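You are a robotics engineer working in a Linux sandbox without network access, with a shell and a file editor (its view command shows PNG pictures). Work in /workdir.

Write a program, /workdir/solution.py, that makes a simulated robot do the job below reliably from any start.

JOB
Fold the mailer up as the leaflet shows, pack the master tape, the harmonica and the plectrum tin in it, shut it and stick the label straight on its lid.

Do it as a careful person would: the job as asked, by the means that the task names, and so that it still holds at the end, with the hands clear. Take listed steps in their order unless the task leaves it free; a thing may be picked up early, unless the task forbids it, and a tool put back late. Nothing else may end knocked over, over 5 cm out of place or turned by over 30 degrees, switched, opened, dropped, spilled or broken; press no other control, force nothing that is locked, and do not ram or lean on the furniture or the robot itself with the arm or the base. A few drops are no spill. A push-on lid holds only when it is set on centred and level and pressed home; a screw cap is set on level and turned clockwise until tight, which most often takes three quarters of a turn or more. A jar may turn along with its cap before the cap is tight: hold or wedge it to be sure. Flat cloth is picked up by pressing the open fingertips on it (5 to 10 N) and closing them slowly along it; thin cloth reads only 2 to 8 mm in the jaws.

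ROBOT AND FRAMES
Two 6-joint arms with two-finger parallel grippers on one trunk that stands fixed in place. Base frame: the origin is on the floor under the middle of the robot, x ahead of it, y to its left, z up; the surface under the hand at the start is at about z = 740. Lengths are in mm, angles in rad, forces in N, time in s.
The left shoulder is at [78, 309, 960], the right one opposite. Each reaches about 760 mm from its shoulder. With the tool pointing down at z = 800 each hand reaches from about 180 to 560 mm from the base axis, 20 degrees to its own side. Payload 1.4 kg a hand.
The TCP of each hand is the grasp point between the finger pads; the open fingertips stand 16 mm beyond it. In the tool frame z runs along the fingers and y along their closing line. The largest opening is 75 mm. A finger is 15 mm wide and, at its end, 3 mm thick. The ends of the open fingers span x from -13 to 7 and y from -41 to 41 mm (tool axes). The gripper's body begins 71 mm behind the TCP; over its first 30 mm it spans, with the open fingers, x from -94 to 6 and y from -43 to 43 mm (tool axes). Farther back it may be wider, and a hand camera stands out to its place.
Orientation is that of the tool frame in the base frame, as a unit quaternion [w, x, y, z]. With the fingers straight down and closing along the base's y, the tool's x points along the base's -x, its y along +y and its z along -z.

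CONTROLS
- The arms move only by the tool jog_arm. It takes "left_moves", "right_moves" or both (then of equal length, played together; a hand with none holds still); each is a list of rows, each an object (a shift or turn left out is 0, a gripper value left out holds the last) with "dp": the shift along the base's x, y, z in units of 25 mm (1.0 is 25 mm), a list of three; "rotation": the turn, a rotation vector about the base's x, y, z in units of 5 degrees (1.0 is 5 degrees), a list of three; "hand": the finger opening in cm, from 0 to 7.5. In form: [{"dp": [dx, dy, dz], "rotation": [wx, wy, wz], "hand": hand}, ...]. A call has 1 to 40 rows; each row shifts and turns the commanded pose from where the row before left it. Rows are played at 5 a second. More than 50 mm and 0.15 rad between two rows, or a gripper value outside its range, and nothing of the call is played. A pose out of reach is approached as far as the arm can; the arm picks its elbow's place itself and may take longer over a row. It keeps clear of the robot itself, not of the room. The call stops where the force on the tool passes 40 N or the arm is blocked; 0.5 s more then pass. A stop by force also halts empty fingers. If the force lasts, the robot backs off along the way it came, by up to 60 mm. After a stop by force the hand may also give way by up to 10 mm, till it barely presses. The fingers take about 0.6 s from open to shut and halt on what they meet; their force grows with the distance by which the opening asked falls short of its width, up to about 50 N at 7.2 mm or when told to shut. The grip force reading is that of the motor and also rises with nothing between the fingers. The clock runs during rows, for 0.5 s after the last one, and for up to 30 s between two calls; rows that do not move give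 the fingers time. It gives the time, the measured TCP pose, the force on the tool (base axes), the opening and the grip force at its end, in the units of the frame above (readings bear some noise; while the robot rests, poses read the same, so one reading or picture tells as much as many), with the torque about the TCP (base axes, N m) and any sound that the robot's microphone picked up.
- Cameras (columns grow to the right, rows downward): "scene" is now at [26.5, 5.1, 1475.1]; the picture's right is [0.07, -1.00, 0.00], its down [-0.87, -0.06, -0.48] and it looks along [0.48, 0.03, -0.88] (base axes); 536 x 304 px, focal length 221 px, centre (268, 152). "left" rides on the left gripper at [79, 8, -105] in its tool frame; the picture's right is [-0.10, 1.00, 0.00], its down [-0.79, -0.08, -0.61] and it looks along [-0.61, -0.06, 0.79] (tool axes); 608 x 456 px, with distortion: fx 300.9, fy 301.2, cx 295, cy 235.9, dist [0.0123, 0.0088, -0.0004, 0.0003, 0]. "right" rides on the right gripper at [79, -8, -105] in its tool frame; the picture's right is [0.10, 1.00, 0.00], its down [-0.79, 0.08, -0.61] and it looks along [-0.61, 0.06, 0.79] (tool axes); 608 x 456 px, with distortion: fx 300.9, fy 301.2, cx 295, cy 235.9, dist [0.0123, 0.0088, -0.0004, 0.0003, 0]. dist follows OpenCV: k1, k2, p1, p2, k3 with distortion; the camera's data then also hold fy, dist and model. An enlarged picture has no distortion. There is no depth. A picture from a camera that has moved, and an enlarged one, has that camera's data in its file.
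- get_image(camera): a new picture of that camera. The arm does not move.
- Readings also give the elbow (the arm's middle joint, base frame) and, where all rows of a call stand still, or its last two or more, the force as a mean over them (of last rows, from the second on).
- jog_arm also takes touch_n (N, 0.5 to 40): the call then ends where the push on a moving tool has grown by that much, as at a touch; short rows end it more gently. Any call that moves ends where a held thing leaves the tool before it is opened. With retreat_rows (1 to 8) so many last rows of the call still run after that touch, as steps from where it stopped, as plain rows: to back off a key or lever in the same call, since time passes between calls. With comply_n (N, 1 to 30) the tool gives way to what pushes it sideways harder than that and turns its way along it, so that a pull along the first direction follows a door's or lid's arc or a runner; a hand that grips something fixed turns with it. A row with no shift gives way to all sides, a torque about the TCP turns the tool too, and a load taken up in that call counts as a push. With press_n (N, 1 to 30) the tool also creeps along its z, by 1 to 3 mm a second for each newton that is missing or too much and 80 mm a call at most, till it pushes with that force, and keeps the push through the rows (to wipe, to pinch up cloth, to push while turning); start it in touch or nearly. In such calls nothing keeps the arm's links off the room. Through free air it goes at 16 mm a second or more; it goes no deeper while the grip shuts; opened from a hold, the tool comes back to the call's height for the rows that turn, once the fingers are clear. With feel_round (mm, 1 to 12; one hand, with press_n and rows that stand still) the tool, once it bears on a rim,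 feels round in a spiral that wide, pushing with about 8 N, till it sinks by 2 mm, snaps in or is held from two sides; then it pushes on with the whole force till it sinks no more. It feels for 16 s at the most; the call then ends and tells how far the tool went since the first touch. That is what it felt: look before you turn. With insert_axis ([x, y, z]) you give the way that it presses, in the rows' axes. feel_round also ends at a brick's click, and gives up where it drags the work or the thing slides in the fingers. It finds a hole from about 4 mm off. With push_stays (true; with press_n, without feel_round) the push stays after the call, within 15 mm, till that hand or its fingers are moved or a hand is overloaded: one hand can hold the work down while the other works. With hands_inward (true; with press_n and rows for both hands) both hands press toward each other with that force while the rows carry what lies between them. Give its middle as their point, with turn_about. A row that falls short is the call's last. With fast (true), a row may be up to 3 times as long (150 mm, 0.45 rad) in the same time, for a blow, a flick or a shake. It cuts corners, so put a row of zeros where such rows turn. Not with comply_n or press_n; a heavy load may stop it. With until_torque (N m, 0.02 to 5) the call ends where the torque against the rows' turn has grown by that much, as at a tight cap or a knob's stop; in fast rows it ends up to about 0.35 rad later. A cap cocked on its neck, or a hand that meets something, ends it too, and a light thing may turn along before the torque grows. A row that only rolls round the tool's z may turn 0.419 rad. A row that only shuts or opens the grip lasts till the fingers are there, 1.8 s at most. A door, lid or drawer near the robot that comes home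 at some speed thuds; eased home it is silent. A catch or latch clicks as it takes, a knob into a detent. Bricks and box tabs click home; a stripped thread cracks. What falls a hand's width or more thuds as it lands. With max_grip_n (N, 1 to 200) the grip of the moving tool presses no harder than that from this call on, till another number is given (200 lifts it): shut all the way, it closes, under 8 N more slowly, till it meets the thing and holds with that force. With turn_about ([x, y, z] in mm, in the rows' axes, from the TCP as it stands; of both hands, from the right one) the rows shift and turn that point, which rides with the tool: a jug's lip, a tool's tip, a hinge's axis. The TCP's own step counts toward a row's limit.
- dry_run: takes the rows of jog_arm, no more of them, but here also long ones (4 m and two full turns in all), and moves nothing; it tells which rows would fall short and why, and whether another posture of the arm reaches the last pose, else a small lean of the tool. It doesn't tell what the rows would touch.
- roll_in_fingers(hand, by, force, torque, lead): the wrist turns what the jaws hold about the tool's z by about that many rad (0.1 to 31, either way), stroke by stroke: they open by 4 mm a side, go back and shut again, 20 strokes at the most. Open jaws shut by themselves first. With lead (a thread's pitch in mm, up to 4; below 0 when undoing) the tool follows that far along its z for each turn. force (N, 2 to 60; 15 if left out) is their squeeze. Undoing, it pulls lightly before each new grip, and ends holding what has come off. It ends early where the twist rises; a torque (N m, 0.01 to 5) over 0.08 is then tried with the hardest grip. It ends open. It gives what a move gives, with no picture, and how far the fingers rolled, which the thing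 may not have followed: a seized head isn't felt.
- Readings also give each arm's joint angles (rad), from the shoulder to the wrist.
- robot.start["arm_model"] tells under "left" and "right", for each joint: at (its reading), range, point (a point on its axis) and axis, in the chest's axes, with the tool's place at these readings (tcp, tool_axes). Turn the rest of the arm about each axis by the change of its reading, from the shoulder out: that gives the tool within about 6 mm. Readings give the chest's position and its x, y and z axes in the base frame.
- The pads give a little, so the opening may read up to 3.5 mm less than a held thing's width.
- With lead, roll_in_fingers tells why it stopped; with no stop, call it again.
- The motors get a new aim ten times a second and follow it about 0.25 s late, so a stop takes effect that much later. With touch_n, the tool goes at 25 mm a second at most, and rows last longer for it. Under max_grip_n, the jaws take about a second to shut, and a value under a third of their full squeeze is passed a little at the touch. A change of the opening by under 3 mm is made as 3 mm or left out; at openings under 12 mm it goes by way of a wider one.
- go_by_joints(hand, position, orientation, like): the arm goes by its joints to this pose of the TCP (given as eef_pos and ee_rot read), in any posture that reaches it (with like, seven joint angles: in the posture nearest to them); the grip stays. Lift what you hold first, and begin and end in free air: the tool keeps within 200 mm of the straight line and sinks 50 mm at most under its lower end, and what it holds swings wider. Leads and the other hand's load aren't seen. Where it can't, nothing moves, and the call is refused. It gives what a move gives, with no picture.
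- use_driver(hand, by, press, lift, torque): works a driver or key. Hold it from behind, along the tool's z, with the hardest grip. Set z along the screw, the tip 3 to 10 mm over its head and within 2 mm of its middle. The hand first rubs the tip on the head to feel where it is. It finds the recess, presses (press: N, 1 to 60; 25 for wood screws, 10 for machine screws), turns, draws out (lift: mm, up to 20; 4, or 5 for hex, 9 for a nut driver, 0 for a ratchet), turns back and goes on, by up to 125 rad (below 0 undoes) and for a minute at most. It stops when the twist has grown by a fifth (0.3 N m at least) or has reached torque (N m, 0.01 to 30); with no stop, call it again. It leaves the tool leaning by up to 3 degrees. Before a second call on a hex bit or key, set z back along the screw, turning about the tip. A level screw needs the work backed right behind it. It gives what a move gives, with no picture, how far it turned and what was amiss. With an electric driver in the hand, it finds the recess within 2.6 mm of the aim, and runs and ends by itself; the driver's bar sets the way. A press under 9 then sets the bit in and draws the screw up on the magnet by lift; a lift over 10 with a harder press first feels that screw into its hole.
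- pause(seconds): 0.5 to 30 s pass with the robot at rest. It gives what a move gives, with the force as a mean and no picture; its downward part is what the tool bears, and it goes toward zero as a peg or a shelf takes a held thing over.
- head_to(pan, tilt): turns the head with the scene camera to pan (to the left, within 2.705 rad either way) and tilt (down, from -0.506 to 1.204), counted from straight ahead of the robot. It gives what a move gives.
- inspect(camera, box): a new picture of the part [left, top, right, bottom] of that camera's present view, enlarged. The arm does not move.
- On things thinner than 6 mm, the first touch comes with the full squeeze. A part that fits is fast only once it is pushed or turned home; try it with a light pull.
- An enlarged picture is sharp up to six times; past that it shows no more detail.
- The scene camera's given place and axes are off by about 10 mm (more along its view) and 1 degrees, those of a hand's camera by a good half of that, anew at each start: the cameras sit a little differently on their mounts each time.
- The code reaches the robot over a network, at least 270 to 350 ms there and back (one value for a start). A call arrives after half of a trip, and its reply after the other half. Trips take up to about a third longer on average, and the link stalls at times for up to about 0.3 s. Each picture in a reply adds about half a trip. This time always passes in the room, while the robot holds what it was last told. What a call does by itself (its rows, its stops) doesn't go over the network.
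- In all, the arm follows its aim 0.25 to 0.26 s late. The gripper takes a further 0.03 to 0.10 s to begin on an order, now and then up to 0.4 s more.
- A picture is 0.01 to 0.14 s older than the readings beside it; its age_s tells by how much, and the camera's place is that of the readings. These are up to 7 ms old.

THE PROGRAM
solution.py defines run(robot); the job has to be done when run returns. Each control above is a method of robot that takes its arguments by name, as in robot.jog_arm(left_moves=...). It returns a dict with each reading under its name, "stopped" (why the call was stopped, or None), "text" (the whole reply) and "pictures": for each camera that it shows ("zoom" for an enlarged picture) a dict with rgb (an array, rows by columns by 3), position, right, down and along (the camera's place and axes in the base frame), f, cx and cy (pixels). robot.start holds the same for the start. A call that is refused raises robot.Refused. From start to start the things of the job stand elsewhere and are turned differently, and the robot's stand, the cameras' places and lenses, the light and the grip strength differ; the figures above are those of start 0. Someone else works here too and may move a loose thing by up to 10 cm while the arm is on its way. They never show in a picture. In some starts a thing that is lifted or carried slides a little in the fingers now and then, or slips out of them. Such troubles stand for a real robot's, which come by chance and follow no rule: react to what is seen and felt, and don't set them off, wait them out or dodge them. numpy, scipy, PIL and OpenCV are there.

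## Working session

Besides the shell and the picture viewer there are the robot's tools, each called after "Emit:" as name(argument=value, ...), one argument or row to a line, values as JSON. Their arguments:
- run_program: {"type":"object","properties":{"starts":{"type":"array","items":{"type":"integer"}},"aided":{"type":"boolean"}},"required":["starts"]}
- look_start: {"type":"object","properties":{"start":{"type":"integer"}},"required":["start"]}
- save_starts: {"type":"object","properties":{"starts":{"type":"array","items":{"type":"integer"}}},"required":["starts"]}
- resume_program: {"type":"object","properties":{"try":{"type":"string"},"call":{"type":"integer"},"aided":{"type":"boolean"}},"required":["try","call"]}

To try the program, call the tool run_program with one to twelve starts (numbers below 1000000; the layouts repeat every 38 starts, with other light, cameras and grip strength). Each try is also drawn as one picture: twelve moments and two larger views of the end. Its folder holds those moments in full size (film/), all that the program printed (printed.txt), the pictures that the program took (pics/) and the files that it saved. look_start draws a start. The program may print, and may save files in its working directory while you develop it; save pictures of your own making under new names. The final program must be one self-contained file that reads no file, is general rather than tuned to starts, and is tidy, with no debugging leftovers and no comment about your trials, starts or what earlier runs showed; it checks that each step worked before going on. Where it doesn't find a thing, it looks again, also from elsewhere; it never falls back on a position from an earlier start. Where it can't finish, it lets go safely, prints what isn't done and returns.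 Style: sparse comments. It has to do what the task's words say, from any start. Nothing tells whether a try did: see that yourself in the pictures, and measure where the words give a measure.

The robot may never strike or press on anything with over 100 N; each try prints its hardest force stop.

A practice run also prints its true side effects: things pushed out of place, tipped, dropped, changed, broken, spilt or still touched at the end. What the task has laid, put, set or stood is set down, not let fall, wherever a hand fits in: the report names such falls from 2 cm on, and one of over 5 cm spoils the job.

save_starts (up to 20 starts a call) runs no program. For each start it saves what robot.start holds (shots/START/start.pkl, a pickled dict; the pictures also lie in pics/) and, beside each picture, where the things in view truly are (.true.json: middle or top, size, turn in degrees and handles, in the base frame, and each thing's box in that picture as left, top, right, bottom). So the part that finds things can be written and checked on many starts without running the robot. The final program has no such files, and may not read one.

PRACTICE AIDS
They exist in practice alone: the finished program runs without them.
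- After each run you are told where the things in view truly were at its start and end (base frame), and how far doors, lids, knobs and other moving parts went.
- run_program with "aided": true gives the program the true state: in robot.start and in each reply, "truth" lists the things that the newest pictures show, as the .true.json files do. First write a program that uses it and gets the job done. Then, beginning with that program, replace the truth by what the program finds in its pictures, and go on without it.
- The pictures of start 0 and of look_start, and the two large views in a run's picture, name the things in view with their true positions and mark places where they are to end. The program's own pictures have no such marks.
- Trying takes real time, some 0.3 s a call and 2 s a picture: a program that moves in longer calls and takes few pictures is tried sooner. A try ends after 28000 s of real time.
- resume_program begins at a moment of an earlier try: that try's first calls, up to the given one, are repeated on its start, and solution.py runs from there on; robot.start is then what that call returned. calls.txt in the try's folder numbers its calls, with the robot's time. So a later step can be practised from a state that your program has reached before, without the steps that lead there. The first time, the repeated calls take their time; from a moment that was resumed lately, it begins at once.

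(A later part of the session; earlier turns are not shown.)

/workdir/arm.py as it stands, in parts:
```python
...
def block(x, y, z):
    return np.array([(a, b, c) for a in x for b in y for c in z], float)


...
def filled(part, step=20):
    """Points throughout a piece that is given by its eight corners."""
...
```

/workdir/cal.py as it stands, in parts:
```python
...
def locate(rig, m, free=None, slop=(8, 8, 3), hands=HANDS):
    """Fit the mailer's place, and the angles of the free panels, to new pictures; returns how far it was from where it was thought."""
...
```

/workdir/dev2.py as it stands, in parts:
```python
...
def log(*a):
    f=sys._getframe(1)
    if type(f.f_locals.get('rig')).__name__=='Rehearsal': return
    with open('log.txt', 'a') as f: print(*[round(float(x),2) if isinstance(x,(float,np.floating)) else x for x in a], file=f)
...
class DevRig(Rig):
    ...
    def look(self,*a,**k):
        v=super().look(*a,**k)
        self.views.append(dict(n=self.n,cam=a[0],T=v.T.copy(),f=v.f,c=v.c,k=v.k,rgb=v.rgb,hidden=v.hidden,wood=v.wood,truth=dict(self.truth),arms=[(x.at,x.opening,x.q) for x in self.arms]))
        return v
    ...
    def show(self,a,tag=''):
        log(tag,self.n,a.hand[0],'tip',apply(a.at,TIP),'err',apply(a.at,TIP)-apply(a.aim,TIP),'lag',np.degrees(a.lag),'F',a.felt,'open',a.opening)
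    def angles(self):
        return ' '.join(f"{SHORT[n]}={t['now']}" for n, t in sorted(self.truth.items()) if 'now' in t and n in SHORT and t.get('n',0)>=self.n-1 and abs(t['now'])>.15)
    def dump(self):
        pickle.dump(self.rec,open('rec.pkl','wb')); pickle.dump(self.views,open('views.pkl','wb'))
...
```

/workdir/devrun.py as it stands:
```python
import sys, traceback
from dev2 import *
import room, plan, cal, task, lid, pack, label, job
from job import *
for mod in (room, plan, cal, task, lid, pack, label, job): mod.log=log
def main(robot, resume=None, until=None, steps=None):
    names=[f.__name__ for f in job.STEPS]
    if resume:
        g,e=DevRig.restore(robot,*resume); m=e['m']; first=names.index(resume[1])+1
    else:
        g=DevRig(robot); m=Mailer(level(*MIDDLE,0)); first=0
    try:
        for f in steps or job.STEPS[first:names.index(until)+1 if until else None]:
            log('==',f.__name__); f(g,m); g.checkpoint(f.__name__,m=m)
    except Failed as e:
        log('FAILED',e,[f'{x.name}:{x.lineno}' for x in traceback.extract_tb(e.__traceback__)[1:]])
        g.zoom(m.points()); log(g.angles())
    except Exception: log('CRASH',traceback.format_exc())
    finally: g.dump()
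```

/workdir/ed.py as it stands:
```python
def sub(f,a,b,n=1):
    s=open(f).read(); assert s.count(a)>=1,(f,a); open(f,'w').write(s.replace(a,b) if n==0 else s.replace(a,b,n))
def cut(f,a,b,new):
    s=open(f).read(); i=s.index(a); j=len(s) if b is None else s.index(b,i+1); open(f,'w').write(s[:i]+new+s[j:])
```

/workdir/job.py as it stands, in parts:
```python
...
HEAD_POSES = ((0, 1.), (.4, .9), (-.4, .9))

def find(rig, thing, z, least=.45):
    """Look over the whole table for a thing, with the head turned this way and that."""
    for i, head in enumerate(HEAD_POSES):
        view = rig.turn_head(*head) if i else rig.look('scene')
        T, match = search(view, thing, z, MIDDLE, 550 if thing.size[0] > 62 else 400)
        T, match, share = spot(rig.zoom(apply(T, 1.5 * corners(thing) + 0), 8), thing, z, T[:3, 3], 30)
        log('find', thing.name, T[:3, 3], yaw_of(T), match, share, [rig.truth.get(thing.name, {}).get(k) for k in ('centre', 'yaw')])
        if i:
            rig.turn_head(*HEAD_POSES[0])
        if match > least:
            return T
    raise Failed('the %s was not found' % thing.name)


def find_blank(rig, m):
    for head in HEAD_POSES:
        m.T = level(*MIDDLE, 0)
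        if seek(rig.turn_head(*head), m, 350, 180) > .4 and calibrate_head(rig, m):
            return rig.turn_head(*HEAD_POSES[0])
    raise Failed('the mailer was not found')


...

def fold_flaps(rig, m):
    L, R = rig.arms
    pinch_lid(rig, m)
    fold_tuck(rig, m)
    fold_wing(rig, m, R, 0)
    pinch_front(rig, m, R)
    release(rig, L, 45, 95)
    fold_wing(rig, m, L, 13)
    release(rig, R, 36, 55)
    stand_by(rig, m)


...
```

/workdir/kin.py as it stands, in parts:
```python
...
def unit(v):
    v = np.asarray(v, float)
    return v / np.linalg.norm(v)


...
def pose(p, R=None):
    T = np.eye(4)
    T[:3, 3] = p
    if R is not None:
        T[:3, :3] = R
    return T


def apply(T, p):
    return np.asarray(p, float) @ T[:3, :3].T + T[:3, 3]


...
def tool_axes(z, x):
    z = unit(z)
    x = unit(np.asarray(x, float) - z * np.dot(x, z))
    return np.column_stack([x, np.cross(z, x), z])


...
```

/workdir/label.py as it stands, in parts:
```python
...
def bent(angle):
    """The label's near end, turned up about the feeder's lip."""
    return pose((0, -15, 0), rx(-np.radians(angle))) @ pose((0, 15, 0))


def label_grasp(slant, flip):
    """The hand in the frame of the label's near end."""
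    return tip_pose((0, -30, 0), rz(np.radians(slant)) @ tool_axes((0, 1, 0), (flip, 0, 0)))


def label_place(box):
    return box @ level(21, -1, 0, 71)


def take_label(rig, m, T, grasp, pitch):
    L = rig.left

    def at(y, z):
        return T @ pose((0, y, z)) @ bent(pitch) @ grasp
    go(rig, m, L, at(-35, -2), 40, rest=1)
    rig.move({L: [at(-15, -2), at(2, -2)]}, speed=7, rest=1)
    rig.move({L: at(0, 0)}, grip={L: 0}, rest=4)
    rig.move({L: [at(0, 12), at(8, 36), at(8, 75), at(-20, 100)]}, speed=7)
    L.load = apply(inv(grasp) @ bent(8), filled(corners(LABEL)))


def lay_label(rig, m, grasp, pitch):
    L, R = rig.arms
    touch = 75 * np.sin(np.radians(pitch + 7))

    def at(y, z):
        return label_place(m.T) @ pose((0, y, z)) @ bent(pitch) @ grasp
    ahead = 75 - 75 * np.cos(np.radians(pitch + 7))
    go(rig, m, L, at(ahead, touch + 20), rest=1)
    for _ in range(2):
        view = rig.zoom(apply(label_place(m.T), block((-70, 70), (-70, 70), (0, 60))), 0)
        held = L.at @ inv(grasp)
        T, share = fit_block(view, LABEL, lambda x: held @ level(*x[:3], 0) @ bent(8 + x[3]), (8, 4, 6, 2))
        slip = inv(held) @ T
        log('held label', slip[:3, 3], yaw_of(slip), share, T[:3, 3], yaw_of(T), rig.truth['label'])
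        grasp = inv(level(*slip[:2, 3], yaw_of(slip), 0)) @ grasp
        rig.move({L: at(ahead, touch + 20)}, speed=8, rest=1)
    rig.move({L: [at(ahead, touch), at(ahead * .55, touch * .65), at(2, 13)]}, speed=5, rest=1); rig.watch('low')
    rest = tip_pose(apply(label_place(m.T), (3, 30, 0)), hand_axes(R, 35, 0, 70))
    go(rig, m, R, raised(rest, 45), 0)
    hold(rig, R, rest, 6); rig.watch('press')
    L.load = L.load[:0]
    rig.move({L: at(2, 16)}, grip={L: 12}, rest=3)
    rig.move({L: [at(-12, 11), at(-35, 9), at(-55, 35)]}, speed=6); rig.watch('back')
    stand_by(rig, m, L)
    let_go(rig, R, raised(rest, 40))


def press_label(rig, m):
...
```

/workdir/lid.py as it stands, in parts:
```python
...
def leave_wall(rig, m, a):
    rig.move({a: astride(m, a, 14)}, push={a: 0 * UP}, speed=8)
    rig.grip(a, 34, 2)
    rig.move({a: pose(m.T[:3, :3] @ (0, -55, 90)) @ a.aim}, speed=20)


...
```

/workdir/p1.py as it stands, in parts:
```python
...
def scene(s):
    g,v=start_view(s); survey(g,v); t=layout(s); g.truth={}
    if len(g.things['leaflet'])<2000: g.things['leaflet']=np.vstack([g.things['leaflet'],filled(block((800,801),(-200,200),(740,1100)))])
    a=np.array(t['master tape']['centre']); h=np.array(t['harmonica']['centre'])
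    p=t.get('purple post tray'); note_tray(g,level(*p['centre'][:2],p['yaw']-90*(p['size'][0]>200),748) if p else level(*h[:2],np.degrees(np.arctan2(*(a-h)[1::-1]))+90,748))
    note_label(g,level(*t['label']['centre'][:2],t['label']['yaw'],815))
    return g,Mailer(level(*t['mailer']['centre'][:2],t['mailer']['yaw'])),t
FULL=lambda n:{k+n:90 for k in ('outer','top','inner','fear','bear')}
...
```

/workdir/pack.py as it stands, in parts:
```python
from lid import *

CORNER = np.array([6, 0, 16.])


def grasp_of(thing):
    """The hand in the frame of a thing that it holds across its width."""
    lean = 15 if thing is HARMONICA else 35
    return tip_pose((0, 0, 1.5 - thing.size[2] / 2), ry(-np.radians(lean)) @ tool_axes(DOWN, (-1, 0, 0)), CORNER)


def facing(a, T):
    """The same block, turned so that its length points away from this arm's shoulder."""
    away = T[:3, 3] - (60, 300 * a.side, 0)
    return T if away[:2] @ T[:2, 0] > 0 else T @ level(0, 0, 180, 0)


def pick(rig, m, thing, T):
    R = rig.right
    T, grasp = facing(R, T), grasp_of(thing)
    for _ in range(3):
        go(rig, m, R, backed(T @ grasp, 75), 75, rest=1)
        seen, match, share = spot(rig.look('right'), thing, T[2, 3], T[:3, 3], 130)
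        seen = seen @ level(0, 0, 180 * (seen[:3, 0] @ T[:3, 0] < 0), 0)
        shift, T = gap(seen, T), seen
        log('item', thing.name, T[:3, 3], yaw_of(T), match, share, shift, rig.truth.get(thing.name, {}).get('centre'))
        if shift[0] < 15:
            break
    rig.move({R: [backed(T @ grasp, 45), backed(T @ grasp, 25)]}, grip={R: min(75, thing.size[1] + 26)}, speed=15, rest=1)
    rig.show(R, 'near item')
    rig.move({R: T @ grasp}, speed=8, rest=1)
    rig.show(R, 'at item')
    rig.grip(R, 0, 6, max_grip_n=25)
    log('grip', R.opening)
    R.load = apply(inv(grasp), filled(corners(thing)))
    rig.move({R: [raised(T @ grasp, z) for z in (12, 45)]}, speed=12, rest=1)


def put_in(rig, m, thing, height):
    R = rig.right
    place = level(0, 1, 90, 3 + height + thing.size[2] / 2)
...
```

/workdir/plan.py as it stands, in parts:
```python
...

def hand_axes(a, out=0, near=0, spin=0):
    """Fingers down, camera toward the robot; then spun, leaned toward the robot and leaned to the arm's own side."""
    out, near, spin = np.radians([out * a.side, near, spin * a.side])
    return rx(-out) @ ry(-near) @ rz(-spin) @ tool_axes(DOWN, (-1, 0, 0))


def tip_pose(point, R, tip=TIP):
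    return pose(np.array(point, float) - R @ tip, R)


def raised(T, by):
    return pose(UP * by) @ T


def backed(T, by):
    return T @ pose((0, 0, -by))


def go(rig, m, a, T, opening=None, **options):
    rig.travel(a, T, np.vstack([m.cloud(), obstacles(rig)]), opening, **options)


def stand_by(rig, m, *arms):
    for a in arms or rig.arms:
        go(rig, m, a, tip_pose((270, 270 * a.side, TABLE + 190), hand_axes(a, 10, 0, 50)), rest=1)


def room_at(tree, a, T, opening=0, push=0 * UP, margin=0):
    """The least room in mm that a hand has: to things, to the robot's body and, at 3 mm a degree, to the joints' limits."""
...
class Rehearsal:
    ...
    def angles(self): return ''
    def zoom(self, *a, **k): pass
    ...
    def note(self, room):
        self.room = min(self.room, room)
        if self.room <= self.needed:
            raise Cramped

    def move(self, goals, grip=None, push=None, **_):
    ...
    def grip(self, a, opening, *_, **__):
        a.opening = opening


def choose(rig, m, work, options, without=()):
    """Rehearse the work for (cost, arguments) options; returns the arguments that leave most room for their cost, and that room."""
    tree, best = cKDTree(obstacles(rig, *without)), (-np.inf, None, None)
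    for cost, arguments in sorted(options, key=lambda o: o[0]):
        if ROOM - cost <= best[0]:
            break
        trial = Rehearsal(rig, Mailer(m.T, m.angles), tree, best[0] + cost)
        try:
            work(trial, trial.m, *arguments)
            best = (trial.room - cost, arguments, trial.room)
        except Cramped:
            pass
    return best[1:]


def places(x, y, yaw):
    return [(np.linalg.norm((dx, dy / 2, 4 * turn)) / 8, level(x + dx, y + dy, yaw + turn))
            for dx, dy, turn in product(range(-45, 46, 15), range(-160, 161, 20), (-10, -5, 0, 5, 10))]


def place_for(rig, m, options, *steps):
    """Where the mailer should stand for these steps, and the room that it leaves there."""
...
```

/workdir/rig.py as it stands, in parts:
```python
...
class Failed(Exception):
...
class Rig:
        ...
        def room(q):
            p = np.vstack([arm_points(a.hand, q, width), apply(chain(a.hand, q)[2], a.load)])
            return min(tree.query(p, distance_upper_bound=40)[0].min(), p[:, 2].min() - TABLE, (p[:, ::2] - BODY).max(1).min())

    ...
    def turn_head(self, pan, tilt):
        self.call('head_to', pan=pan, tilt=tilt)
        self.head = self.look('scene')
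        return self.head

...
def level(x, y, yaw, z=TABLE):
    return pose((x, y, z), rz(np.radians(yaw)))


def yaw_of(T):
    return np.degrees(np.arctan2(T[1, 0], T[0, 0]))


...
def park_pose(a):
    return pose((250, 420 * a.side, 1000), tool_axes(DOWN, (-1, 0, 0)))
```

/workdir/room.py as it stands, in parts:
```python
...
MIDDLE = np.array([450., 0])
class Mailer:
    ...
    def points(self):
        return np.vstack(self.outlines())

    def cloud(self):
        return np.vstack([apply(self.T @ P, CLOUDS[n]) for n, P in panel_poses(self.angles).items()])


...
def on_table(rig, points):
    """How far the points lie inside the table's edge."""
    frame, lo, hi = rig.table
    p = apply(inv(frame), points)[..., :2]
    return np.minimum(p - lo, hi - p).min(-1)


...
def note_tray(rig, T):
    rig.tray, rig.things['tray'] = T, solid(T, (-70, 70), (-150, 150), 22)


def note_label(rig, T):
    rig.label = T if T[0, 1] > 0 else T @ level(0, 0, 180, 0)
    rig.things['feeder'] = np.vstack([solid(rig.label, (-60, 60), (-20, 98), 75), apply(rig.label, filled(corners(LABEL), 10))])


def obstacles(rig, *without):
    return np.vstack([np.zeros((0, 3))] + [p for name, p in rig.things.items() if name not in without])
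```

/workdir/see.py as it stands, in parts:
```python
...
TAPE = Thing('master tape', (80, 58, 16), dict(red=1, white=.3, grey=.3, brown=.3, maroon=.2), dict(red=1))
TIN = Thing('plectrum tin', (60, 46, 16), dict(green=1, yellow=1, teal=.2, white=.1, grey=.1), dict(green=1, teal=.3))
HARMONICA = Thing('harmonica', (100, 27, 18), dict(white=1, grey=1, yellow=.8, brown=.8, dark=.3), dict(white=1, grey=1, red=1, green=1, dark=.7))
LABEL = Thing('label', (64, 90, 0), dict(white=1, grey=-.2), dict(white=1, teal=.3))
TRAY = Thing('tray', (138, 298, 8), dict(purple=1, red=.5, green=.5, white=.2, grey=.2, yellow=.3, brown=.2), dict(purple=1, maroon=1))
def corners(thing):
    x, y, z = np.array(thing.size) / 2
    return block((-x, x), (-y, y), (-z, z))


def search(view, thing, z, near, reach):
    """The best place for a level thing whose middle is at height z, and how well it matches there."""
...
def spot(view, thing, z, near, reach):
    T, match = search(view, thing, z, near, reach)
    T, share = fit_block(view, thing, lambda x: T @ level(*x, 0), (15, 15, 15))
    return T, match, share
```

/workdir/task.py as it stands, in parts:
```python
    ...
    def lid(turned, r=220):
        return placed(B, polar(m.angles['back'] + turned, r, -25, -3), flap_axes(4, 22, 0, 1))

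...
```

```bash
cd /workdir; python3 - <<'EOF'
from ed import *
cut('plan.py',"def choose(","    for cost, arguments",'''def choose(rig, m, work, options, things=None):
    """Rehearse the work for (cost, arguments) options; returns the arguments that leave most room for their cost, and that room."""
    tree, best = cKDTree(obstacles(rig) if things is None else things), (-np.inf, None, None)
''')
sub('plan.py',"def hand_axes","def hand_axes")
open('pack.py','w').write('''from lid import *

CORNER = np.array([6, 0, 16.])
LYING = TABLE + 12


def grasp_of(thing):
    """The hand in the frame of a thing that it holds across its width."""
    lean = 15 if thing is HARMONICA else 35
    return tip_pose((0, 0, 1.5 - thing.size[2] / 2), ry(-np.radians(lean)) @ tool_axes(DOWN, (-1, 0, 0)), CORNER)


def reach_for(rig, m, thing, T):
    G = T @ grasp_of(thing)
    rig.move({rig.right: [backed(G, 75), G, raised(G, 45)]}, grip={rig.right: thing.size[1] + 20})


def round_tray(rig, m):
    return np.vstack([m.cloud(), obstacles(rig, 'tray')])


def facing(rig, m, thing, T):
    """The thing's frame, end for end if that suits the hand better, and the room for taking it so."""
    (_, T), room = choose(rig, m, reach_for, [(0, (thing, T @ level(0, 0, turn, 0))) for turn in (0, 180)], round_tray(rig, m))
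    return T, room


def pull_tray(rig, m, grasp, goal):
    R, start = rig.right, rig.tray
    go(rig, m, R, backed(start @ grasp, 50), 22)
    rig.move({R: [backed(start @ grasp, 15), start @ grasp]}, push={R: [0 * UP, DOWN]}, speed=9, rest=1)
    rig.grip(R, 0, 3)
    log('rim', R.opening)
    rig.move({R: goal @ grasp}, speed=10, spin=3, rest=2)
    note_tray(rig, goal)
    rig.grip(R, 18, 2)
    rig.move({R: backed(goal @ grasp, 50)}, push={R: 0 * UP}, speed=15)


def rim_grasps():
    return [(lean / 8, tip_pose((0, 147.5 * end, -2.5), rz(turn) @ ry(-np.radians(lean)) @ tool_axes(DOWN, (-1, 0, 0)), CORNER))
            for end, turn, lean in product((-1, 1), (0, np.pi), (0, 25))]


def place_for_tray(rig, m, things):
    """Where the tray should stand for these things on it to be in reach, and how to hold it on the way."""
    start, clutter = rig.tray, round_tray(rig, m)

    def work(rig, m, grasp, goal):
        outline = apply(goal, filled(corners(TRAY)))
        rig.note(min(on_table(rig, goal[:3, 3]) - 50, outline[:, 0].min() - 160, rig.tree.query(outline)[0].min()))
        pull_tray(rig, m, grasp, goal)
        for thing, T in things:
            reach_for(rig, m, thing, goal @ inv(start) @ T)
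    best = (-np.inf,)
    for turns in product((0, 180), repeat=1):
        pass
    options = [(cost + np.hypot(dx, dy) / 12, (grasp, pose((dx, dy, 0)) @ start))
               for (cost, grasp), dx, dy in product(rim_grasps(), range(-180, 121, 20), range(-90, 91, 30))]
    return choose(rig, m, work, options, clutter)
''')
EOF
cat > p3.py <<'EOF'
from p1 import *
import pack
plan.log=lambda *a:0
for s in map(int,sys.argv[1:]):
    g,m,t=scene(s); t0=time.time(); o=[]
    m.angles=dict(back=87,front=87,**FULL('R')); m.T,r=place_for(g,m,places(433,-93,-92),left_work,lambda rig,m:leave_wall(rig,m,rig.left),fold_flaps,shut)
    m.angles.update(FULL('L')); o.append(f'{m.T[:2,3].round()} {yaw_of(m.T):.0f} r{r:.0f}')
    for th in (TAPE,HARMONICA,TIN):
        if th.name not in t: o.append('-'); continue
        T=level(*t[th.name]['centre'][:2],t[th.name]['yaw'],752); T,r=facing(g,m,th,T); o.append(f'{T[:2,3].round()} {yaw_of(T):.0f} r{r:.0f}')
    print(s,' | '.join(o),'%.0fs'%(time.time()-t0),flush=True)
    pickle.dump(m,open(f'/tmp/m{s}.pkl','wb'))
EOF
git status >/dev/null 2>&1; cat bak2/pack.py | sed -n '/^def pick/,$p' | sed '1i\\n' >> pack.py
(timeout 550 python3 p3.py $(seq 0 2 37) > o1.txt 2>&1 &  timeout 550 python3 p3.py $(seq 1 2 37) > o2.txt 2>&1; wait); sort -n o1.txt o2.txt
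```

```text
0 [403. -73.] -97 r25 | [ 385. -328.] -75 r15 | [ 478. -308.] 98 r22 | [ 563. -289.] -72 r16 6s
1 [403. -53.] -92 r25 | [ 421. -339.] 67 r25 | [ 507. -382.] 59 r25 | [ 585. -420.] 70 r-17 6s
2 [418. -53.] -97 r25 | [ 493. -308.] 83 r25 | [ 398. -292.] 76 r25 | [ 313. -277.] 86 r25 5s
3 [418. -13.] -92 r25 | [ 324. -187.] 9 r-1 | [ 335. -283.] 2 r25 | [ 344. -369.] 12 r12 5s
4 [418. -53.] -97 r25 | [ 472. -428.] 17 r25 | [ 449. -335.] 10 r25 | [ 428. -251.] 20 r12 3s
5 [418. -53.] -97 r25 | [ 489. -476.] -19 r25 | [ 525. -387.] -26 r25 | [ 558. -307.] -16 r25 5s
6 [418. -53.] -97 r25 | [ 446. -345.] -50 r25 | [ 370. -403.] -57 r25 | [ 300. -455.] -47 r12 5s
7 [418. -33.] -92 r25 | [ 513. -234.] 91 r24 | [ 417. -230.] -96 r23 | [ 330. -227.] 94 r25 3s
8 [388. -93.] -97 r25 | [ 584. -497.] 52 r-7 | [ 512. -434.] 45 r25 | [ 447. -376.] 55 r25 12s
9 [418. -53.] -97 r25 | [ 389. -382.] -97 r25 | [ 484. -398.] -104 r25 | [ 570. -413.] -94 r22 5s
10 [ 388. -113.] -92 r12 | [ 437. -496.] -68 r25 | [ 528. -465.] -76 r25 | [ 610. -438.] -65 r25 25s
11 [388. -93.] -87 r19 | [ 346. -312.] 81 r25 | [ 440. -333.] 74 r25 | [ 525. -352.] -96 r25 13s
12 [418. -53.] -97 r25 | [ 720. -288.] -78 r-176 | [ 625. -304.] -85 r-54 | [ 539. -318.] -75 r2 5s
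13 [ 388. -113.] -102 r16 | [ 541. -392.] -91 r25 | [ 445. -386.] 82 r25 | [ 358. -380.] -88 r22 21s
14 [418. -13.] -92 r25 | [ 443. -218.] -66 r1 | [ 353. -252.] 107 r25 | [ 272. -283.] -63 r23 3s
15 [388. -93.] -87 r21 | [ 578. -448.] -90 r25 | [ 482. -443.] 83 r25 | [ 395. -439.] -87 r25 20s
16 [388. -93.] -87 r21 | [ 370. -368.] -85 r25 | [ 465. -364.] 88 r25 | [ 552. -361.] -82 r25 16s
17 [418. -53.] -97 r25 | [ 383. -261.] 81 r25 | [ 477. -280.] -106 r15 | [ 562. -297.] 84 r25 3s
18 [388. -93.] -102 r24 | [ 343. -280.] 80 r14 | [ 436. -302.] -107 r12 | [ 521. -322.] 83 r25 10s
19 [418. -53.] -97 r25 | [ 313. -231.] 66 r25 | [ 398. -275.] 59 r25 | [ 476. -314.] 69 r25 3s
20 [418. -53.] -97 r25 | [ 594. -345.] -57 r2 | [ 511. -394.] -64 r25 | [ 436. -438.] -54 r25 5s
21 [388. -93.] -97 r25 | [ 550. -368.] -97 r16 | [ 455. -352.] 76 r25 | [ 369. -336.] 86 r8 11s
22 [418. -53.] -97 r25 | [ 716. -337.] -60 r-100 | [ 630. -381.] -67 r-52 | [ 552. -420.] -57 r25 5s
23 [388. -93.] -87 r16 | [ 397. -381.] -93 r25 | [ 492. -392.] -100 r25 | [ 578. -401.] -90 r25 17s
24 [403. -73.] -97 r25 | [ 350. -380.] -75 r25 | [ 444. -359.] 98 r24 | [ 529. -341.] -72 r2 6s
25 [418. -73.] -92 r1 | [ 445. -422.] -80 r25 | [ 540. -410.] -87 r25 | [ 627. -399.] -77 r-12 19s
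26 [418. -53.] -97 r25 | [ 437. -327.] -77 r25 | [ 531. -309.] -84 r25 | - 5s
27 [388. -93.] -97 r25 | [ 295. -419.] -65 r25 | [ 384. -383.] -72 r25 | [ 464. -350.] -62 r9 10s
28 [418. -13.] -87 r25 | [ 292. -160.] 25 r-4 | [ 328. -249.] 18 r25 | [ 360. -330.] 28 r25 7s
29 [388. -93.] -87 r15 | [ 573. -466.] 69 r-33 | [ 485. -427.] 62 r25 | [ 406. -391.] 72 r25 17s
30 [388. -93.] -97 r25 | [ 462. -276.] -65 r2 | [ 373. -312.] -72 r25 | [ 293. -345.] -62 r25 5s
31 [418. -33.] -92 r25 | [ 511. -360.] 45 r25 | [ 448. -288.] 38 r25 | [ 390. -223.] 48 r25 3s
32 [ 388. -113.] -92 r10 | [ 357. -427.] -108 r6 | [ 447. -461.] -115 r25 | [ 528. -492.] -105 r25 19s
33 [ 388. -113.] -87 r6 | [ 599. -535.] 63 r-99 | [ 516. -487.] 56 r25 | [ 441. -443.] 66 r25 21s
34 [418. -53.] -97 r25 | [ 477. -235.] 13 r2 | [ 493. -330.] 6 r25 | [ 507. -416.] 16 r25 3s
35 [ 388. -113.] -87 r7 | [ 528. -432.] -69 r5 | [ 437. -461.] -76 r25 | [ 354. -487.] -66 r25 20s
36 [418. -53.] -97 r25 | [ 354. -331.] -85 r25 | [ 450. -328.] 88 r25 | [ 537. -325.] -82 r14 5s
37 [388. -93.] -92 r23 | [ 409. -450.] -88 r25 | [ 505. -451.] -95 r25 | [ 592. -452.] -85 r25 12s
```

```bash
cd /workdir; python3 - <<'EOF'
from ed import *
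cut('pack.py',"def reach_for","def pull_tray",'''def round_tray(rig, m):
    return np.vstack([m.cloud(), obstacles(rig, 'tray')])


def facing(rig, tree, thing, T):
    """The room for taking a thing, and its frame, end for end if that suits the hand better."""
    def room(T):
        G = T @ grasp_of(thing)
        return min(ROOM, *(room_at(tree, rig.right, P, thing.size[1] + 20) for P in (G, backed(G, 75), raised(G, 45))))
    return max(((room(F), F) for F in (T, T @ level(0, 0, 180, 0))), key=lambda o: o[0] + (o[1][:2, 0] @ unit(T[:2, 3] - (60, -300))))


''')
cut('pack.py',"def rim_grasps","def pick",'''def plan_tray(rig, m, goals, things=()):
    """To which of the goals the tray should go for these things on it to be in reach, and how to hold it on the way."""
    start = rig.tray

    def work(rig, m, grasp, goal):
        outline = apply(goal, filled(corners(TRAY)))
        if things:
            rig.note(min(on_table(rig, goal[:3, 3]) - 50, outline[:, 0].min() - 160, rig.tree.query(outline)[0].min()))
        for thing, T in things:
            rig.note(facing(rig, rig.tree, thing, goal @ inv(start) @ T)[0])
        pull_tray(rig, m, grasp, goal)
    grasps = [(lean / 8, tip_pose((0, 147.5 * end, -2.5), rz(turn) @ ry(-np.radians(lean)) @ tool_axes(DOWN, (-1, 0, 0)), CORNER))
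              for end, turn, lean in product((-1, 1), (0, np.pi), (0, 25))]
    options = [(cost + gap(goal, start)[0] / 15, (grasp, goal)) for (cost, grasp), goal in product(grasps, goals)]
    return choose(rig, m, work, options, round_tray(rig, m))


''')
EOF
cat > p4.py <<'EOF'
from p1 import *
import pack
plan.log=lambda *a:0
for s in map(int,sys.argv[1:]):
    g,m,t=scene(s); t0=time.time(); o=[]; m=pickle.load(open(f'/tmp/m{s}.pkl','rb')); home=g.tray
    things=[(th,level(*t[th.name]['centre'][:2],t[th.name]['yaw'],752)) for th in (TAPE,HARMONICA,TIN) if th.name in t]
    for i in range(len(things)):
        th,T=things[i]; r,T=facing(g,cKDTree(round_tray(g,m)),th,T); o.append(f'r{r:.0f}')
        if r<12:
            (grasp,goal),r=plan_tray(g,m,[pose((dx,dy,0))@g.tray for dx,dy in product(range(-180,121,20),range(-90,91,30))],things[i:i+1])
            o[-1]+=f' -> {(goal-g.tray)[:2,3].round()} r{r:.0f}'; things=[(a,goal@inv(g.tray)@b) for a,b in things]; note_tray(g,goal)
    if gap(home,g.tray)[0]>0: o.append('back r%.0f'%plan_tray(g,m,[home])[1])
    print(s,' | '.join(o),'%.0fs'%(time.time()-t0),flush=True)
EOF
(timeout 550 python3 p4.py $(seq 0 2 37) > o1.txt 2>&1 &  timeout 550 python3 p4.py $(seq 1 2 37) > o2.txt 2>&1; wait); sort -n o1.txt o2.txt
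```

```text
0 r15 | r22 | r16 0s
1 r25 | r25 | r-17 -> [-20.  30.] r25 | back r25 0s
2 r25 | r25 | r25 0s
3 r-1 -> [40.  0.] r25 | r25 | r25 | back r25 0s
4 r25 | r25 | r12 0s
5 r25 | r25 | r25 0s
6 r25 | r25 | r12 0s
7 r24 | r23 | r25 0s
8 r-7 -> [-20.  30.] r22 | r25 | r25 | back r25 2s
9 r25 | r25 | r22 0s
10 r25 | r25 | r25 0s
11 r25 | r25 | r25 0s
12 r-176 -> [-120.  -30.] r25 | r25 | r25 | back r25 2s
13 r25 | r25 | r22 0s
14 r1 -> [  0. -60.] r20 | r25 | r24 | back r20 2s
15 r25 | r25 | r25 0s
16 r25 | r25 | r25 0s
17 r25 | r15 | r25 0s
18 r14 | r12 -> [ 20. -30.] r25 | r25 | back r25 0s
19 r25 | r25 | r25 0s
20 r2 -> [ 20. -30.] r25 | r25 | r25 | back r25 0s
21 r16 | r25 | r8 -> [  0. -30.] r25 | back r25 0s
22 r-100 -> [-80.   0.] r25 | r25 | r25 | back r25 1s
23 r25 | r25 | r25 0s
24 r25 | r24 | r2 -> [40.  0.] r25 | back r25 0s
25 r25 | r25 | r-12 -> [-20.   0.] r25 | back r25 0s
26 r25 | r25 0s
27 r25 | r25 | r9 -> [-20. -30.] r25 | back r25 0s
28 r-4 -> [ 60. -60.] r25 | r25 | r25 | back r25 1s
29 r-33 -> [-40.  30.] r25 | r25 | r25 | back r25 0s
30 r2 -> [-20. -90.] r23 | r25 | r23 | back r25 2s
31 r25 | r25 | r25 0s
32 r6 -> [-20.   0.] r25 | r25 | r25 | back r25 0s
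33 r-99 -> [-60.  60.] r25 | r25 | r25 | back r25 1s
34 r2 -> [  0. -60.] r25 | r25 | r25 | back r25 2s
35 r5 -> [  0. -30.] r25 | r25 | r25 | back r25 0s
36 r25 | r25 | r14 0s
37 r25 | r25 | r25 0s
```

```bash
cd /workdir; cat > p5.py <<'EOF'
from p1 import *
import label
plan.log=lambda *a:0
def takes(rig,m,T,grasp,pitch): take_label(rig,m,T,grasp,pitch)
def lays(rig,m,grasp,pitch):
    L=rig.left; at=lambda y,z: label_place(m.T)@pose((0,y,z))@bent(pitch)@grasp
    touch=75*np.sin(np.radians(pitch+7)); ahead=75-75*np.cos(np.radians(pitch+7))
    rig.move({L:[at(ahead,touch+20),at(2,13),at(-35,9),at(-55,35)]},grip={L:12})
for s in map(int,sys.argv[1:]):
    g,m,t=scene(s); t0=time.time(); o=[]; m=pickle.load(open(f'/tmp/m{s}.pkl','rb')); m.angles.update(lid=90,tuck=90,wingL=90,wingR=90,front=90,back=90)
    free=obstacles(g,'feeder'); res=[]
    for slant,flip in product(range(-60,61,10),(1,-1)):
        G=label_grasp(slant,flip)
        (_,_,p1),r1=choose(g,m,takes,[(abs(p-25)/5,(g.label,G,p)) for p in (15,25,35,45)],np.vstack([free,m.cloud()]))
        (_,p2),r2=choose(g,m,lays,[(abs(p-25)/5,(G,p)) for p in (25,35,45)])
        res.append((min(r1,r2)-abs(slant)/8,slant,flip,p1,p2,round(r1),round(r2)))
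    res.sort(reverse=True)
    print(s,g.label[:2,3].round(),round(yaw_of(g.label)),round(yaw_of(m.T)),*[r[1:] for r in res[:3]],'%.0fs'%(time.time()-t0),flush=True)
EOF
(timeout 550 python3 p5.py $(seq 0 2 37) > o1.txt 2>&1 &  timeout 550 python3 p5.py $(seq 1 2 37) > o2.txt 2>&1; wait); sort -n o1.txt o2.txt
```

```text
0 [466. 350.] -84 -97 (0, -1, 35, 25, 25, 25) (10, -1, 35, 25, 25, 25) (-10, -1, 45, 25, 25, 25) 1s
1 [532. 345.] -90 -92 (0, -1, 25, 25, 25, 25) (10, -1, 25, 25, 25, 25) (-10, -1, 25, 25, 25, 25) 1s
2 [425. 464.] -97 -97 (-30, 1, 25, 25, 25, 25) (20, -1, 45, 25, 20, 25) (-20, 1, 25, 25, 25, 17) 1s
3 [421. 443.] -91 -92 (10, -1, 45, 25, 25, 25) (20, -1, 45, 25, 25, 25) (-30, 1, 25, 25, 25, 22) 1s
4 [546. 451.] -119 -97 (-20, 1, 25, 25, 17, 17) (10, -1, 15, 25, 12, 25) (20, -1, 15, 25, 12, 25) 1s
5 [523. 390.] -116 -97 (20, -1, 25, 25, 25, 25) (-30, 1, 25, 25, 25, 25) (-20, 1, 25, 25, 25, 17) 1s
6 [417. 378.] -96 -97 (-30, 1, 25, 25, 25, 25) (0, -1, 45, 25, 20, 25) (-40, 1, 25, 25, 25, 20) 1s
7 [471. 458.] -77 -92 (0, -1, 35, 25, 25, 25) (10, -1, 35, 25, 25, 25) (-10, -1, 35, 25, 25, 25) 1s
8 [527. 312.] -125 -97 (20, -1, 25, 25, 24, 25) (-30, 1, 25, 25, 25, 18) (0, -1, 15, 35, 12, 25) 1s
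9 [417. 382.] -91 -97 (-10, -1, 45, 25, 25, 25) (-30, 1, 25, 25, 25, 25) (20, -1, 45, 25, 23, 25) 1s
10 [478. 258.] -84 -92 (0, -1, 25, 25, 25, 24) (10, -1, 25, 25, 25, 25) (-10, -1, 35, 35, 25, 25) 1s
11 [439. 303.] -72 -87 (0, -1, 25, 25, 25, 25) (10, -1, 25, 25, 25, 25) (-10, -1, 45, 35, 25, 25) 1s
12 [593. 406.] -55 -97 (0, -1, 25, 25, 25, 25) (10, -1, 25, 25, 25, 25) (-10, -1, 25, 25, 25, 25) 1s
13 [425. 289.] -84 -102 (0, -1, 45, 35, 25, 25) (10, -1, 35, 35, 25, 25) (20, -1, 25, 25, 25, 25) 1s
14 [389. 487.] -117 -92 (-20, 1, 45, 25, 3, 11) (-10, 1, 35, 25, 25, -12) (30, -1, 25, 25, -28, -9) 1s
15 [469. 290.] -68 -87 (0, -1, 25, 25, 25, 25) (10, -1, 25, 25, 25, 25) (-10, -1, 25, 35, 25, 25) 1s
16 [485. 303.] -102 -87 (0, -1, 35, 25, 25, 25) (10, -1, 35, 25, 25, 25) (-10, -1, 35, 35, 25, 25) 1s
17 [484. 392.] -95 -97 (0, -1, 35, 25, 25, 25) (10, -1, 35, 25, 25, 25) (-10, -1, 25, 25, 25, 25) 1s
18 [436. 317.] -77 -102 (0, -1, 35, 35, 24, 25) (10, -1, 25, 35, 25, 25) (-10, -1, 45, 35, 25, 25) 1s
19 [380. 438.] -88 -97 (-30, 1, 35, 25, 25, 25) (-40, 1, 35, 25, 25, 20) (-20, 1, 35, 25, 25, 17) 1s
20 [537. 346.] -80 -97 (0, -1, 25, 25, 25, 25) (10, -1, 25, 25, 25, 25) (-10, -1, 25, 25, 25, 25) 1s
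21 [439. 334.] -97 -97 (0, -1, 45, 35, 25, 25) (10, -1, 45, 25, 25, 25) (-10, -1, 45, 35, 25, 25) 1s
22 [579. 369.] -83 -97 (0, -1, 25, 25, 25, 25) (10, -1, 25, 25, 25, 25) (-10, -1, 25, 25, 25, 25) 1s
23 [474. 277.] -78 -87 (0, -1, 25, 25, 25, 25) (10, -1, 25, 25, 25, 25) (-10, -1, 35, 35, 25, 25) 1s
24 [469. 353.] -83 -97 (0, -1, 35, 25, 25, 25) (10, -1, 35, 25, 25, 25) (-10, -1, 45, 25, 25, 25) 1s
25 [519. 221.] -96 -92 (0, -1, 25, 25, 25, 25) (10, -1, 25, 25, 25, 25) (-10, -1, 25, 25, 25, 25) 1s
26 [536. 427.] -93 -97 (0, -1, 25, 25, 25, 25) (10, -1, 25, 25, 25, 25) (-10, -1, 25, 25, 25, 25) 1s
27 [374. 335.] -93 -97 (-40, 1, 35, 25, 25, 25) (-30, 1, 35, 25, 25, 18) (-50, 1, 35, 25, 25, 12) 1s
28 [437. 448.] -92 -87 (10, -1, 45, 25, 25, 25) (20, -1, 45, 25, 25, 25) (0, -1, 35, 25, 16, 25) 1s
29 [482. 281.] -96 -87 (0, -1, 35, 25, 25, 25) (10, -1, 35, 25, 25, 25) (-10, -1, 35, 35, 25, 25) 1s
30 [396. 359.] -120 -97 (-30, 1, 35, 25, 24, 18) (-20, 1, 25, 25, 25, 3) (20, -1, 35, 25, -19, 25) 1s
31 [470. 446.] -105 -92 (20, -1, 35, 25, 17, 25) (10, -1, 25, 25, 12, 25) (0, -1, 15, 25, 8, 25) 1s
32 [486. 245.] -98 -92 (0, -1, 35, 25, 25, 24) (10, -1, 25, 25, 25, 25) (-10, -1, 35, 35, 25, 25) 1s
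33 [473. 244.] -89 -87 (0, -1, 25, 25, 25, 25) (-10, -1, 35, 35, 25, 25) (-20, -1, 35, 35, 24, 25) 1s
34 [539. 405.] -88 -97 (0, -1, 25, 25, 25, 25) (10, -1, 25, 25, 25, 25) (-10, -1, 25, 25, 25, 25) 1s
35 [439. 264.] -98 -87 (0, -1, 45, 25, 25, 25) (-10, -1, 45, 35, 25, 25) (-20, -1, 45, 35, 25, 25) 1s
36 [539. 443.] -115 -97 (10, -1, 15, 25, 24, 25) (-20, 1, 25, 25, 25, 17) (20, -1, 25, 25, 16, 25) 1s
37 [519. 290.] -112 -92 (0, -1, 25, 25, 25, 24) (10, -1, 35, 25, 25, 25) (-10, -1, 25, 35, 22, 25) 1s
```

```bash
cd /workdir; python3 - <<'EOF'
from ed import *
cut('pack.py',"def pick",None,'''def within_reach(rig, m, thing, T):
    """The thing's frame for taking it; the tray is pulled first if the hand has no room where it lies."""
    room, T = facing(rig, cKDTree(round_tray(rig, m)), thing, T)
    log('reach', thing.name, room)
    if room < 12 and np.all(np.abs(apply(inv(rig.tray), T[:3, 3])[:2]) < (70, 150)):
        shifts = product(range(-180, 121, 20), range(-90, 91, 30))
        (grasp, goal), better = plan_tray(rig, m, [pose((x, y, 0)) @ rig.tray for x, y in shifts], [(thing, T)])
        log('tray', (goal - rig.tray)[:2, 3], better)
        if better > room + 3:
            T = goal @ inv(rig.tray) @ T
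            pull_tray(rig, m, grasp, goal)
            return facing(rig, cKDTree(round_tray(rig, m)), thing, T)[1]
    return T


def pick(rig, m, thing, T):
    R, grasp = rig.right, grasp_of(thing)
    for _ in range(4):
        T = within_reach(rig, m, thing, T)
        go(rig, m, R, backed(T @ grasp, 75), 75, rest=1)
        seen, match, share = spot(rig.look('right'), thing, LYING, T[:3, 3], 130)
        seen = seen @ level(0, 0, 180 * (seen[:3, 0] @ T[:3, 0] < 0), 0)
        shift, T = gap(seen, T), seen
        log('item', thing.name, T[:3, 3], yaw_of(T), match, share, np.array(shift), rig.truth.get(thing.name, {}).get('centre'))
        if match < .35:
            raise Failed('the %s is no longer where it was' % thing.name)
        if shift[0] < 18 and shift[1] < 12:
            break
    rig.move({R: [backed(T @ grasp, 45), backed(T @ grasp, 25)]}, grip={R: min(75, thing.size[1] + 26)}, speed=15)
    rig.move({R: T @ grasp}, speed=8, rest=1)
    rig.show(R, 'at item')
    rig.grip(R, 0, 6, max_grip_n=25)
    R.load = apply(inv(grasp), filled(corners(thing)))
    rig.move({R: [raised(T @ grasp, z) for z in (12, 45)]}, speed=12, rest=1)
    log('grip', R.opening)
    check_grip(R, thing)


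def check_grip(a, thing):
    if not -4.5 < a.opening - thing.size[1] < 3:
        raise Failed('the %s is not in the hand' % thing.name)


def put_in(rig, m, thing, height):
    R = rig.right
    place = level(0, 3, 90, 3 + height + thing.size[2] / 2)
    if thing is HARMONICA:
        place = level(0, 4, 180, 6 + height + thing.size[2] / 2) @ pose((0, 0, 0), rot((1, 0, 0), -15))

    def at(z):
        return raised(m.T @ place, z) @ grasp_of(thing)
    above = 88 - height
    go(rig, m, R, pose(-25 * m.T[:3, 1]) @ at(above + 10), rest=1)
    check_grip(R, thing)
    locate(rig, m, hands=())
    rig.look('right')
    rig.move({R: [at(above), at(25)]}, speed=12, rest=1)
    rig.move({R: at(-1)}, speed=6, rest=1)
    rig.show(R, 'down'); log(rig.truth.get(thing.name))
    R.load = R.load[:0]
    rig.grip(R, thing.size[1] + 9, max_grip_n=200)
    rig.move({R: [at(20), at(above), pose(-25 * m.T[:3, 1]) @ at(above + 10)]}, speed=14, rest=1)
    T, match, share = spot(rig.look('right'), thing, TABLE + 3 + height + thing.size[2] / 2, m.T[:3, 3], 70)
    log('in box', (inv(m.T) @ T)[:3, 3], yaw_of(inv(m.T) @ T), match, share, rig.truth.get(thing.name))
''')
cut('job.py',"def find(","def find_blank",'''def find(rig, thing, z, near=None):
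    """Look for a thing: near a place, then over the whole table with the head turned this way and that."""
    for head in (None,) * (near is not None) + HEAD_POSES:
        turned = head not in (None, HEAD_POSES[0])
        if head:
            near, reach = search(rig.turn_head(*head) if turned else rig.look('scene'), thing, z, MIDDLE, 550)[0][:3, 3], 30
        else:
            reach = 140
        size = reach + max(thing.size) / 2
        T, match, share = spot(rig.zoom((*near[:2], z) + block((-size, size), (-size, size), (0,)), 4), thing, z, near, reach)
        log('find', thing.name, T[:3, 3], yaw_of(T), match, share, [rig.truth.get(thing.name, {}).get(k) for k in ('centre', 'yaw')])
        if turned:
            rig.turn_head(*HEAD_POSES[0])
        if match > .45:
            return T
    raise Failed('the %s was not found' % thing.name)


''')
sub('job.py',"def fold_flaps",'''def pack_things(rig, m):
    R, home = rig.right, rig.tray
    for thing, height in ((TAPE, 0), (HARMONICA, 16), (TIN, 34)):
        go(rig, m, R, park_pose(R), 75, rest=1)
        note_tray(rig, find(rig, TRAY, TABLE + 8, rig.tray[:3, 3]))
        pick(rig, m, thing, find(rig, thing, LYING, rig.tray[:3, 3]))
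        put_in(rig, m, thing, height)
    if np.linalg.norm((home - rig.tray)[:2, 3]) > 25:
        home = home @ level(0, 0, 180 * (home[:3, 0] @ rig.tray[:3, 0] < 0), 0)
        pull_tray(rig, m, *plan_tray(rig, m, [home])[0])
    stand_by(rig, m)
    locate(rig, m, dict(lid=8))


def fold_flaps''')
cut('job.py',"STEPS =",None,'''def stick_label(rig, m):
    L, R = rig.arms
    go(rig, m, L, park_pose(L), rest=1)
    note_label(rig, find(rig, LABEL, TABLE + 75, rig.label[:3, 3]))
    grasp, up, down = plan_label(rig, m)
    take_label(rig, m, grasp, up)
    lay_label(rig, m, grasp, down)
    press_label(rig, m)
    stand_by(rig, m)
    T, match, share = spot(rig.zoom(m.points()), LABEL, TABLE + 72, m.T[:3, 3], 60)
    log('label', (inv(m.T) @ T)[:3, 3], yaw_of(inv(m.T) @ T), match, share)


STEPS = [look_round, back_wall, front_wall, right_wall, left_wall, pack_things, close, stick_label]
''')
cut('label.py',"def take_label","    for _ in range(2):",'''def take_label(rig, m, grasp, pitch):
    L = rig.left

    def at(y, z):
        return rig.label @ pose((0, y, z)) @ bent(pitch) @ grasp
    go(rig, m, L, at(-35, -2), 40, rest=1)
    rig.look('left')
    rig.move({L: [at(-15, -2), at(2, -2)]}, speed=7, rest=1)
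    rig.move({L: at(0, 0)}, grip={L: 0}, rest=4)
    rig.look('left')
    rig.move({L: [at(0, 12), at(8, 36), at(8, 75), at(-20, 100)]}, speed=7)
    L.load = apply(inv(grasp) @ bent(8), filled(corners(LABEL)))


def plan_label(rig, m):
    """How to hold the label, and how steeply at the feeder and at the lid."""
    def work(rig, m, grasp, up, down):
        take_label(rig, m, grasp, up)
        rig.move({rig.left: [label_place(m.T) @ pose((0, y, z)) @ bent(down) @ grasp for y, z in ((15, 65), (2, 13), (-35, 9), (-55, 35))]})
    options = [(abs(slant) / 8 + abs(up - 25) / 3 + abs(down - 25) / 3, (label_grasp(slant, flip), up, down))
               for slant, flip, up, down in product(range(-50, 31, 5), (-1, 1), (15, 25, 35, 45), (20, 25, 35))]
    plan, room = choose(rig, m, work, options, np.vstack([m.cloud(), obstacles(rig, 'feeder')]))
    log('label plan', plan[0][:3, 2], plan[0][0, 0], plan[1:], room)
    return plan


def lay_label(rig, m, grasp, pitch):
    L, R = rig.arms
    touch = 75 * np.sin(np.radians(pitch + 7))

    def at(y, z):
        return label_place(m.T) @ pose((0, y, z)) @ bent(pitch) @ grasp
    ahead = 75 - 75 * np.cos(np.radians(pitch + 7))
    go(rig, m, L, at(ahead, touch + 20), rest=1)
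''')
sub('label.py',"rig.truth['label']","rig.truth.get('label')")
sub('dev2.py',"    def angles(self):","    def watch(self,tag): pass\n    def angles(self):")
sub('room.py',"    rig.tray, rig.things['tray'] = T,","    rig.tray, rig.things['tray'] = T,")
open('solution.py','w').write('''import sys
sys.path.insert(0,'/workdir')
from devrun import *
def run(robot): main(robot)
''')
EOF
python3 -c "import devrun"; cat fake.py | head -60
```

```text
"""Run production moves offline and report clearances."""
from check import *
import task, arm
from scipy.spatial.distance import cdist
class FArm:
    def __init__(s,h): s.hand,s.side=h,SIDE[h]; s.push=np.zeros(3); s.lost=False; s.load=np.zeros((0,3)); s.opening=s.grip=0; s.aim=task.tip_pose((270,270*s.side,930),task.hand_axes(s,10,0,50))
    at=property(lambda s:s.aim)
    yielding=Arm.yielding
    def margin(s,T): return ik(s.hand,T)[1]
class Fake(Rig):
    def __init__(s,m,skip=()): s.left,s.right=s.arms=[FArm(h) for h in HANDS]; s.m=m; s.skip=skip; s.states=[]; s.n=0; s.things=np.zeros((0,3))
    def angles(s): return ''
    def grip(s,a,o,*r,**k): s.move({},grip={a:o})
    def move(s,goals,speed=30,spin=7,grip=None,push=None,rest=0,**o):
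        import inspect
        grip,push=grip or {},push or {}
        goals={a:[g] if isinstance(g,np.ndarray) else list(g) for a,g in goals.items()}
        for a in(*grip,*push): goals.setdefault(a,[a.aim])
        for a in grip:
            if not np.ndim(grip[a]): a.opening=a.grip=grip[a]
        W={}
        def worst(k,v,info=''):
            if v<W.get(k,(1e9,))[0]: W[k]=(v,info)
        for i in range(max(map(len,goals.values()))):
            A={a:a.aim for a in goals}; O={a:a.opening for a in goals}
            for t in(.34,.67,1):
                for a,g in goals.items():
                    a.aim=between(A[a],g[min(i,len(g)-1)],t); F=np.reshape(push.get(a,a.push),(-1,3)); a.push=F[min(i,len(F)-1)]
                    if np.ndim(grip.get(a,0)): a.opening=a.grip=O[a]+t*(grip[a][i]-O[a])
                B=[arm_balls(a.hand,a.aim,a.opening) for a in s.arms]
                d=ball_gap(B[0][0],B[1][0])
                if d<W.get('hands',(35,))[0]:
                    P,Q=B[0][0][::3],B[1][0][::3]; D=cdist(P[:,:3],Q[:,:3])-P[:,3:]-Q[:,3]; u,v=np.unravel_index(D.argmin(),D.shape)
                    W['hands']=(d,f'wp{i} L{apply(inv(s.left.aim),P[u,:3]).round()} R{apply(inv(s.right.aim),Q[v,:3]).round()}')
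                for a,(b,mg,n) in zip(s.arms,B):
                    if a not in goals: continue
                    q=ik(a.hand,a.aim)[0]; u=q+a.yielding(q,a.push); mm=np.minimum(u-Q_LOW,Q_HIGH-u)
                    if min(mg,mm.min())<.1: worst(a.hand[0]+'joint',np.degrees(min(mg,mm.min())),f'wp{i} j{mm.argmin()}')
                    c=apply(chain(a.hand,u)[2],np.vstack(hand_parts(a.opening))); body=np.maximum(c[:,0]-150,c[:,2]-855).min()
                    if body<20: worst(a.hand[0]+'body',body,f'wp{i}')
                    loc=apply(inv(a.aim),b[:,:3])[:,2]; tb=(b[loc<-45,2]-b[loc<-45,3]).min()-740
                    if tb<25: worst(a.hand[0]+'table',tb,f'wp{i}')
                    for k,v in panel_gaps(b[loc<-6],s.m.T,s.m.angles).items():
                        if v<8 and k not in s.skip and panel_poses(s.m.angles)[k][2,2]<.99: worst(a.hand[0]+k,v,f'wp{i}')
        s.n+=1; s.states.append((s.m.T,dict(s.m.angles),{a.hand:(a.aim,a.opening) for a in s.arms}))
        f=[x for x in inspect.stack()[1:5] if x.function not in('swing','travel','go')][0]
        if W: print(s.n-1,f.function,f.lineno,'; '.join(f'{k} {v:.0f} {i}' for k,(v,i) in W.items()))
    def draw(s,*ks): cv2.imwrite('view/a.png',np.vstack([render(*s.states[k]) for k in ks]))
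task.log=lambda *a:None
import rig as _r; _r.log=print
```

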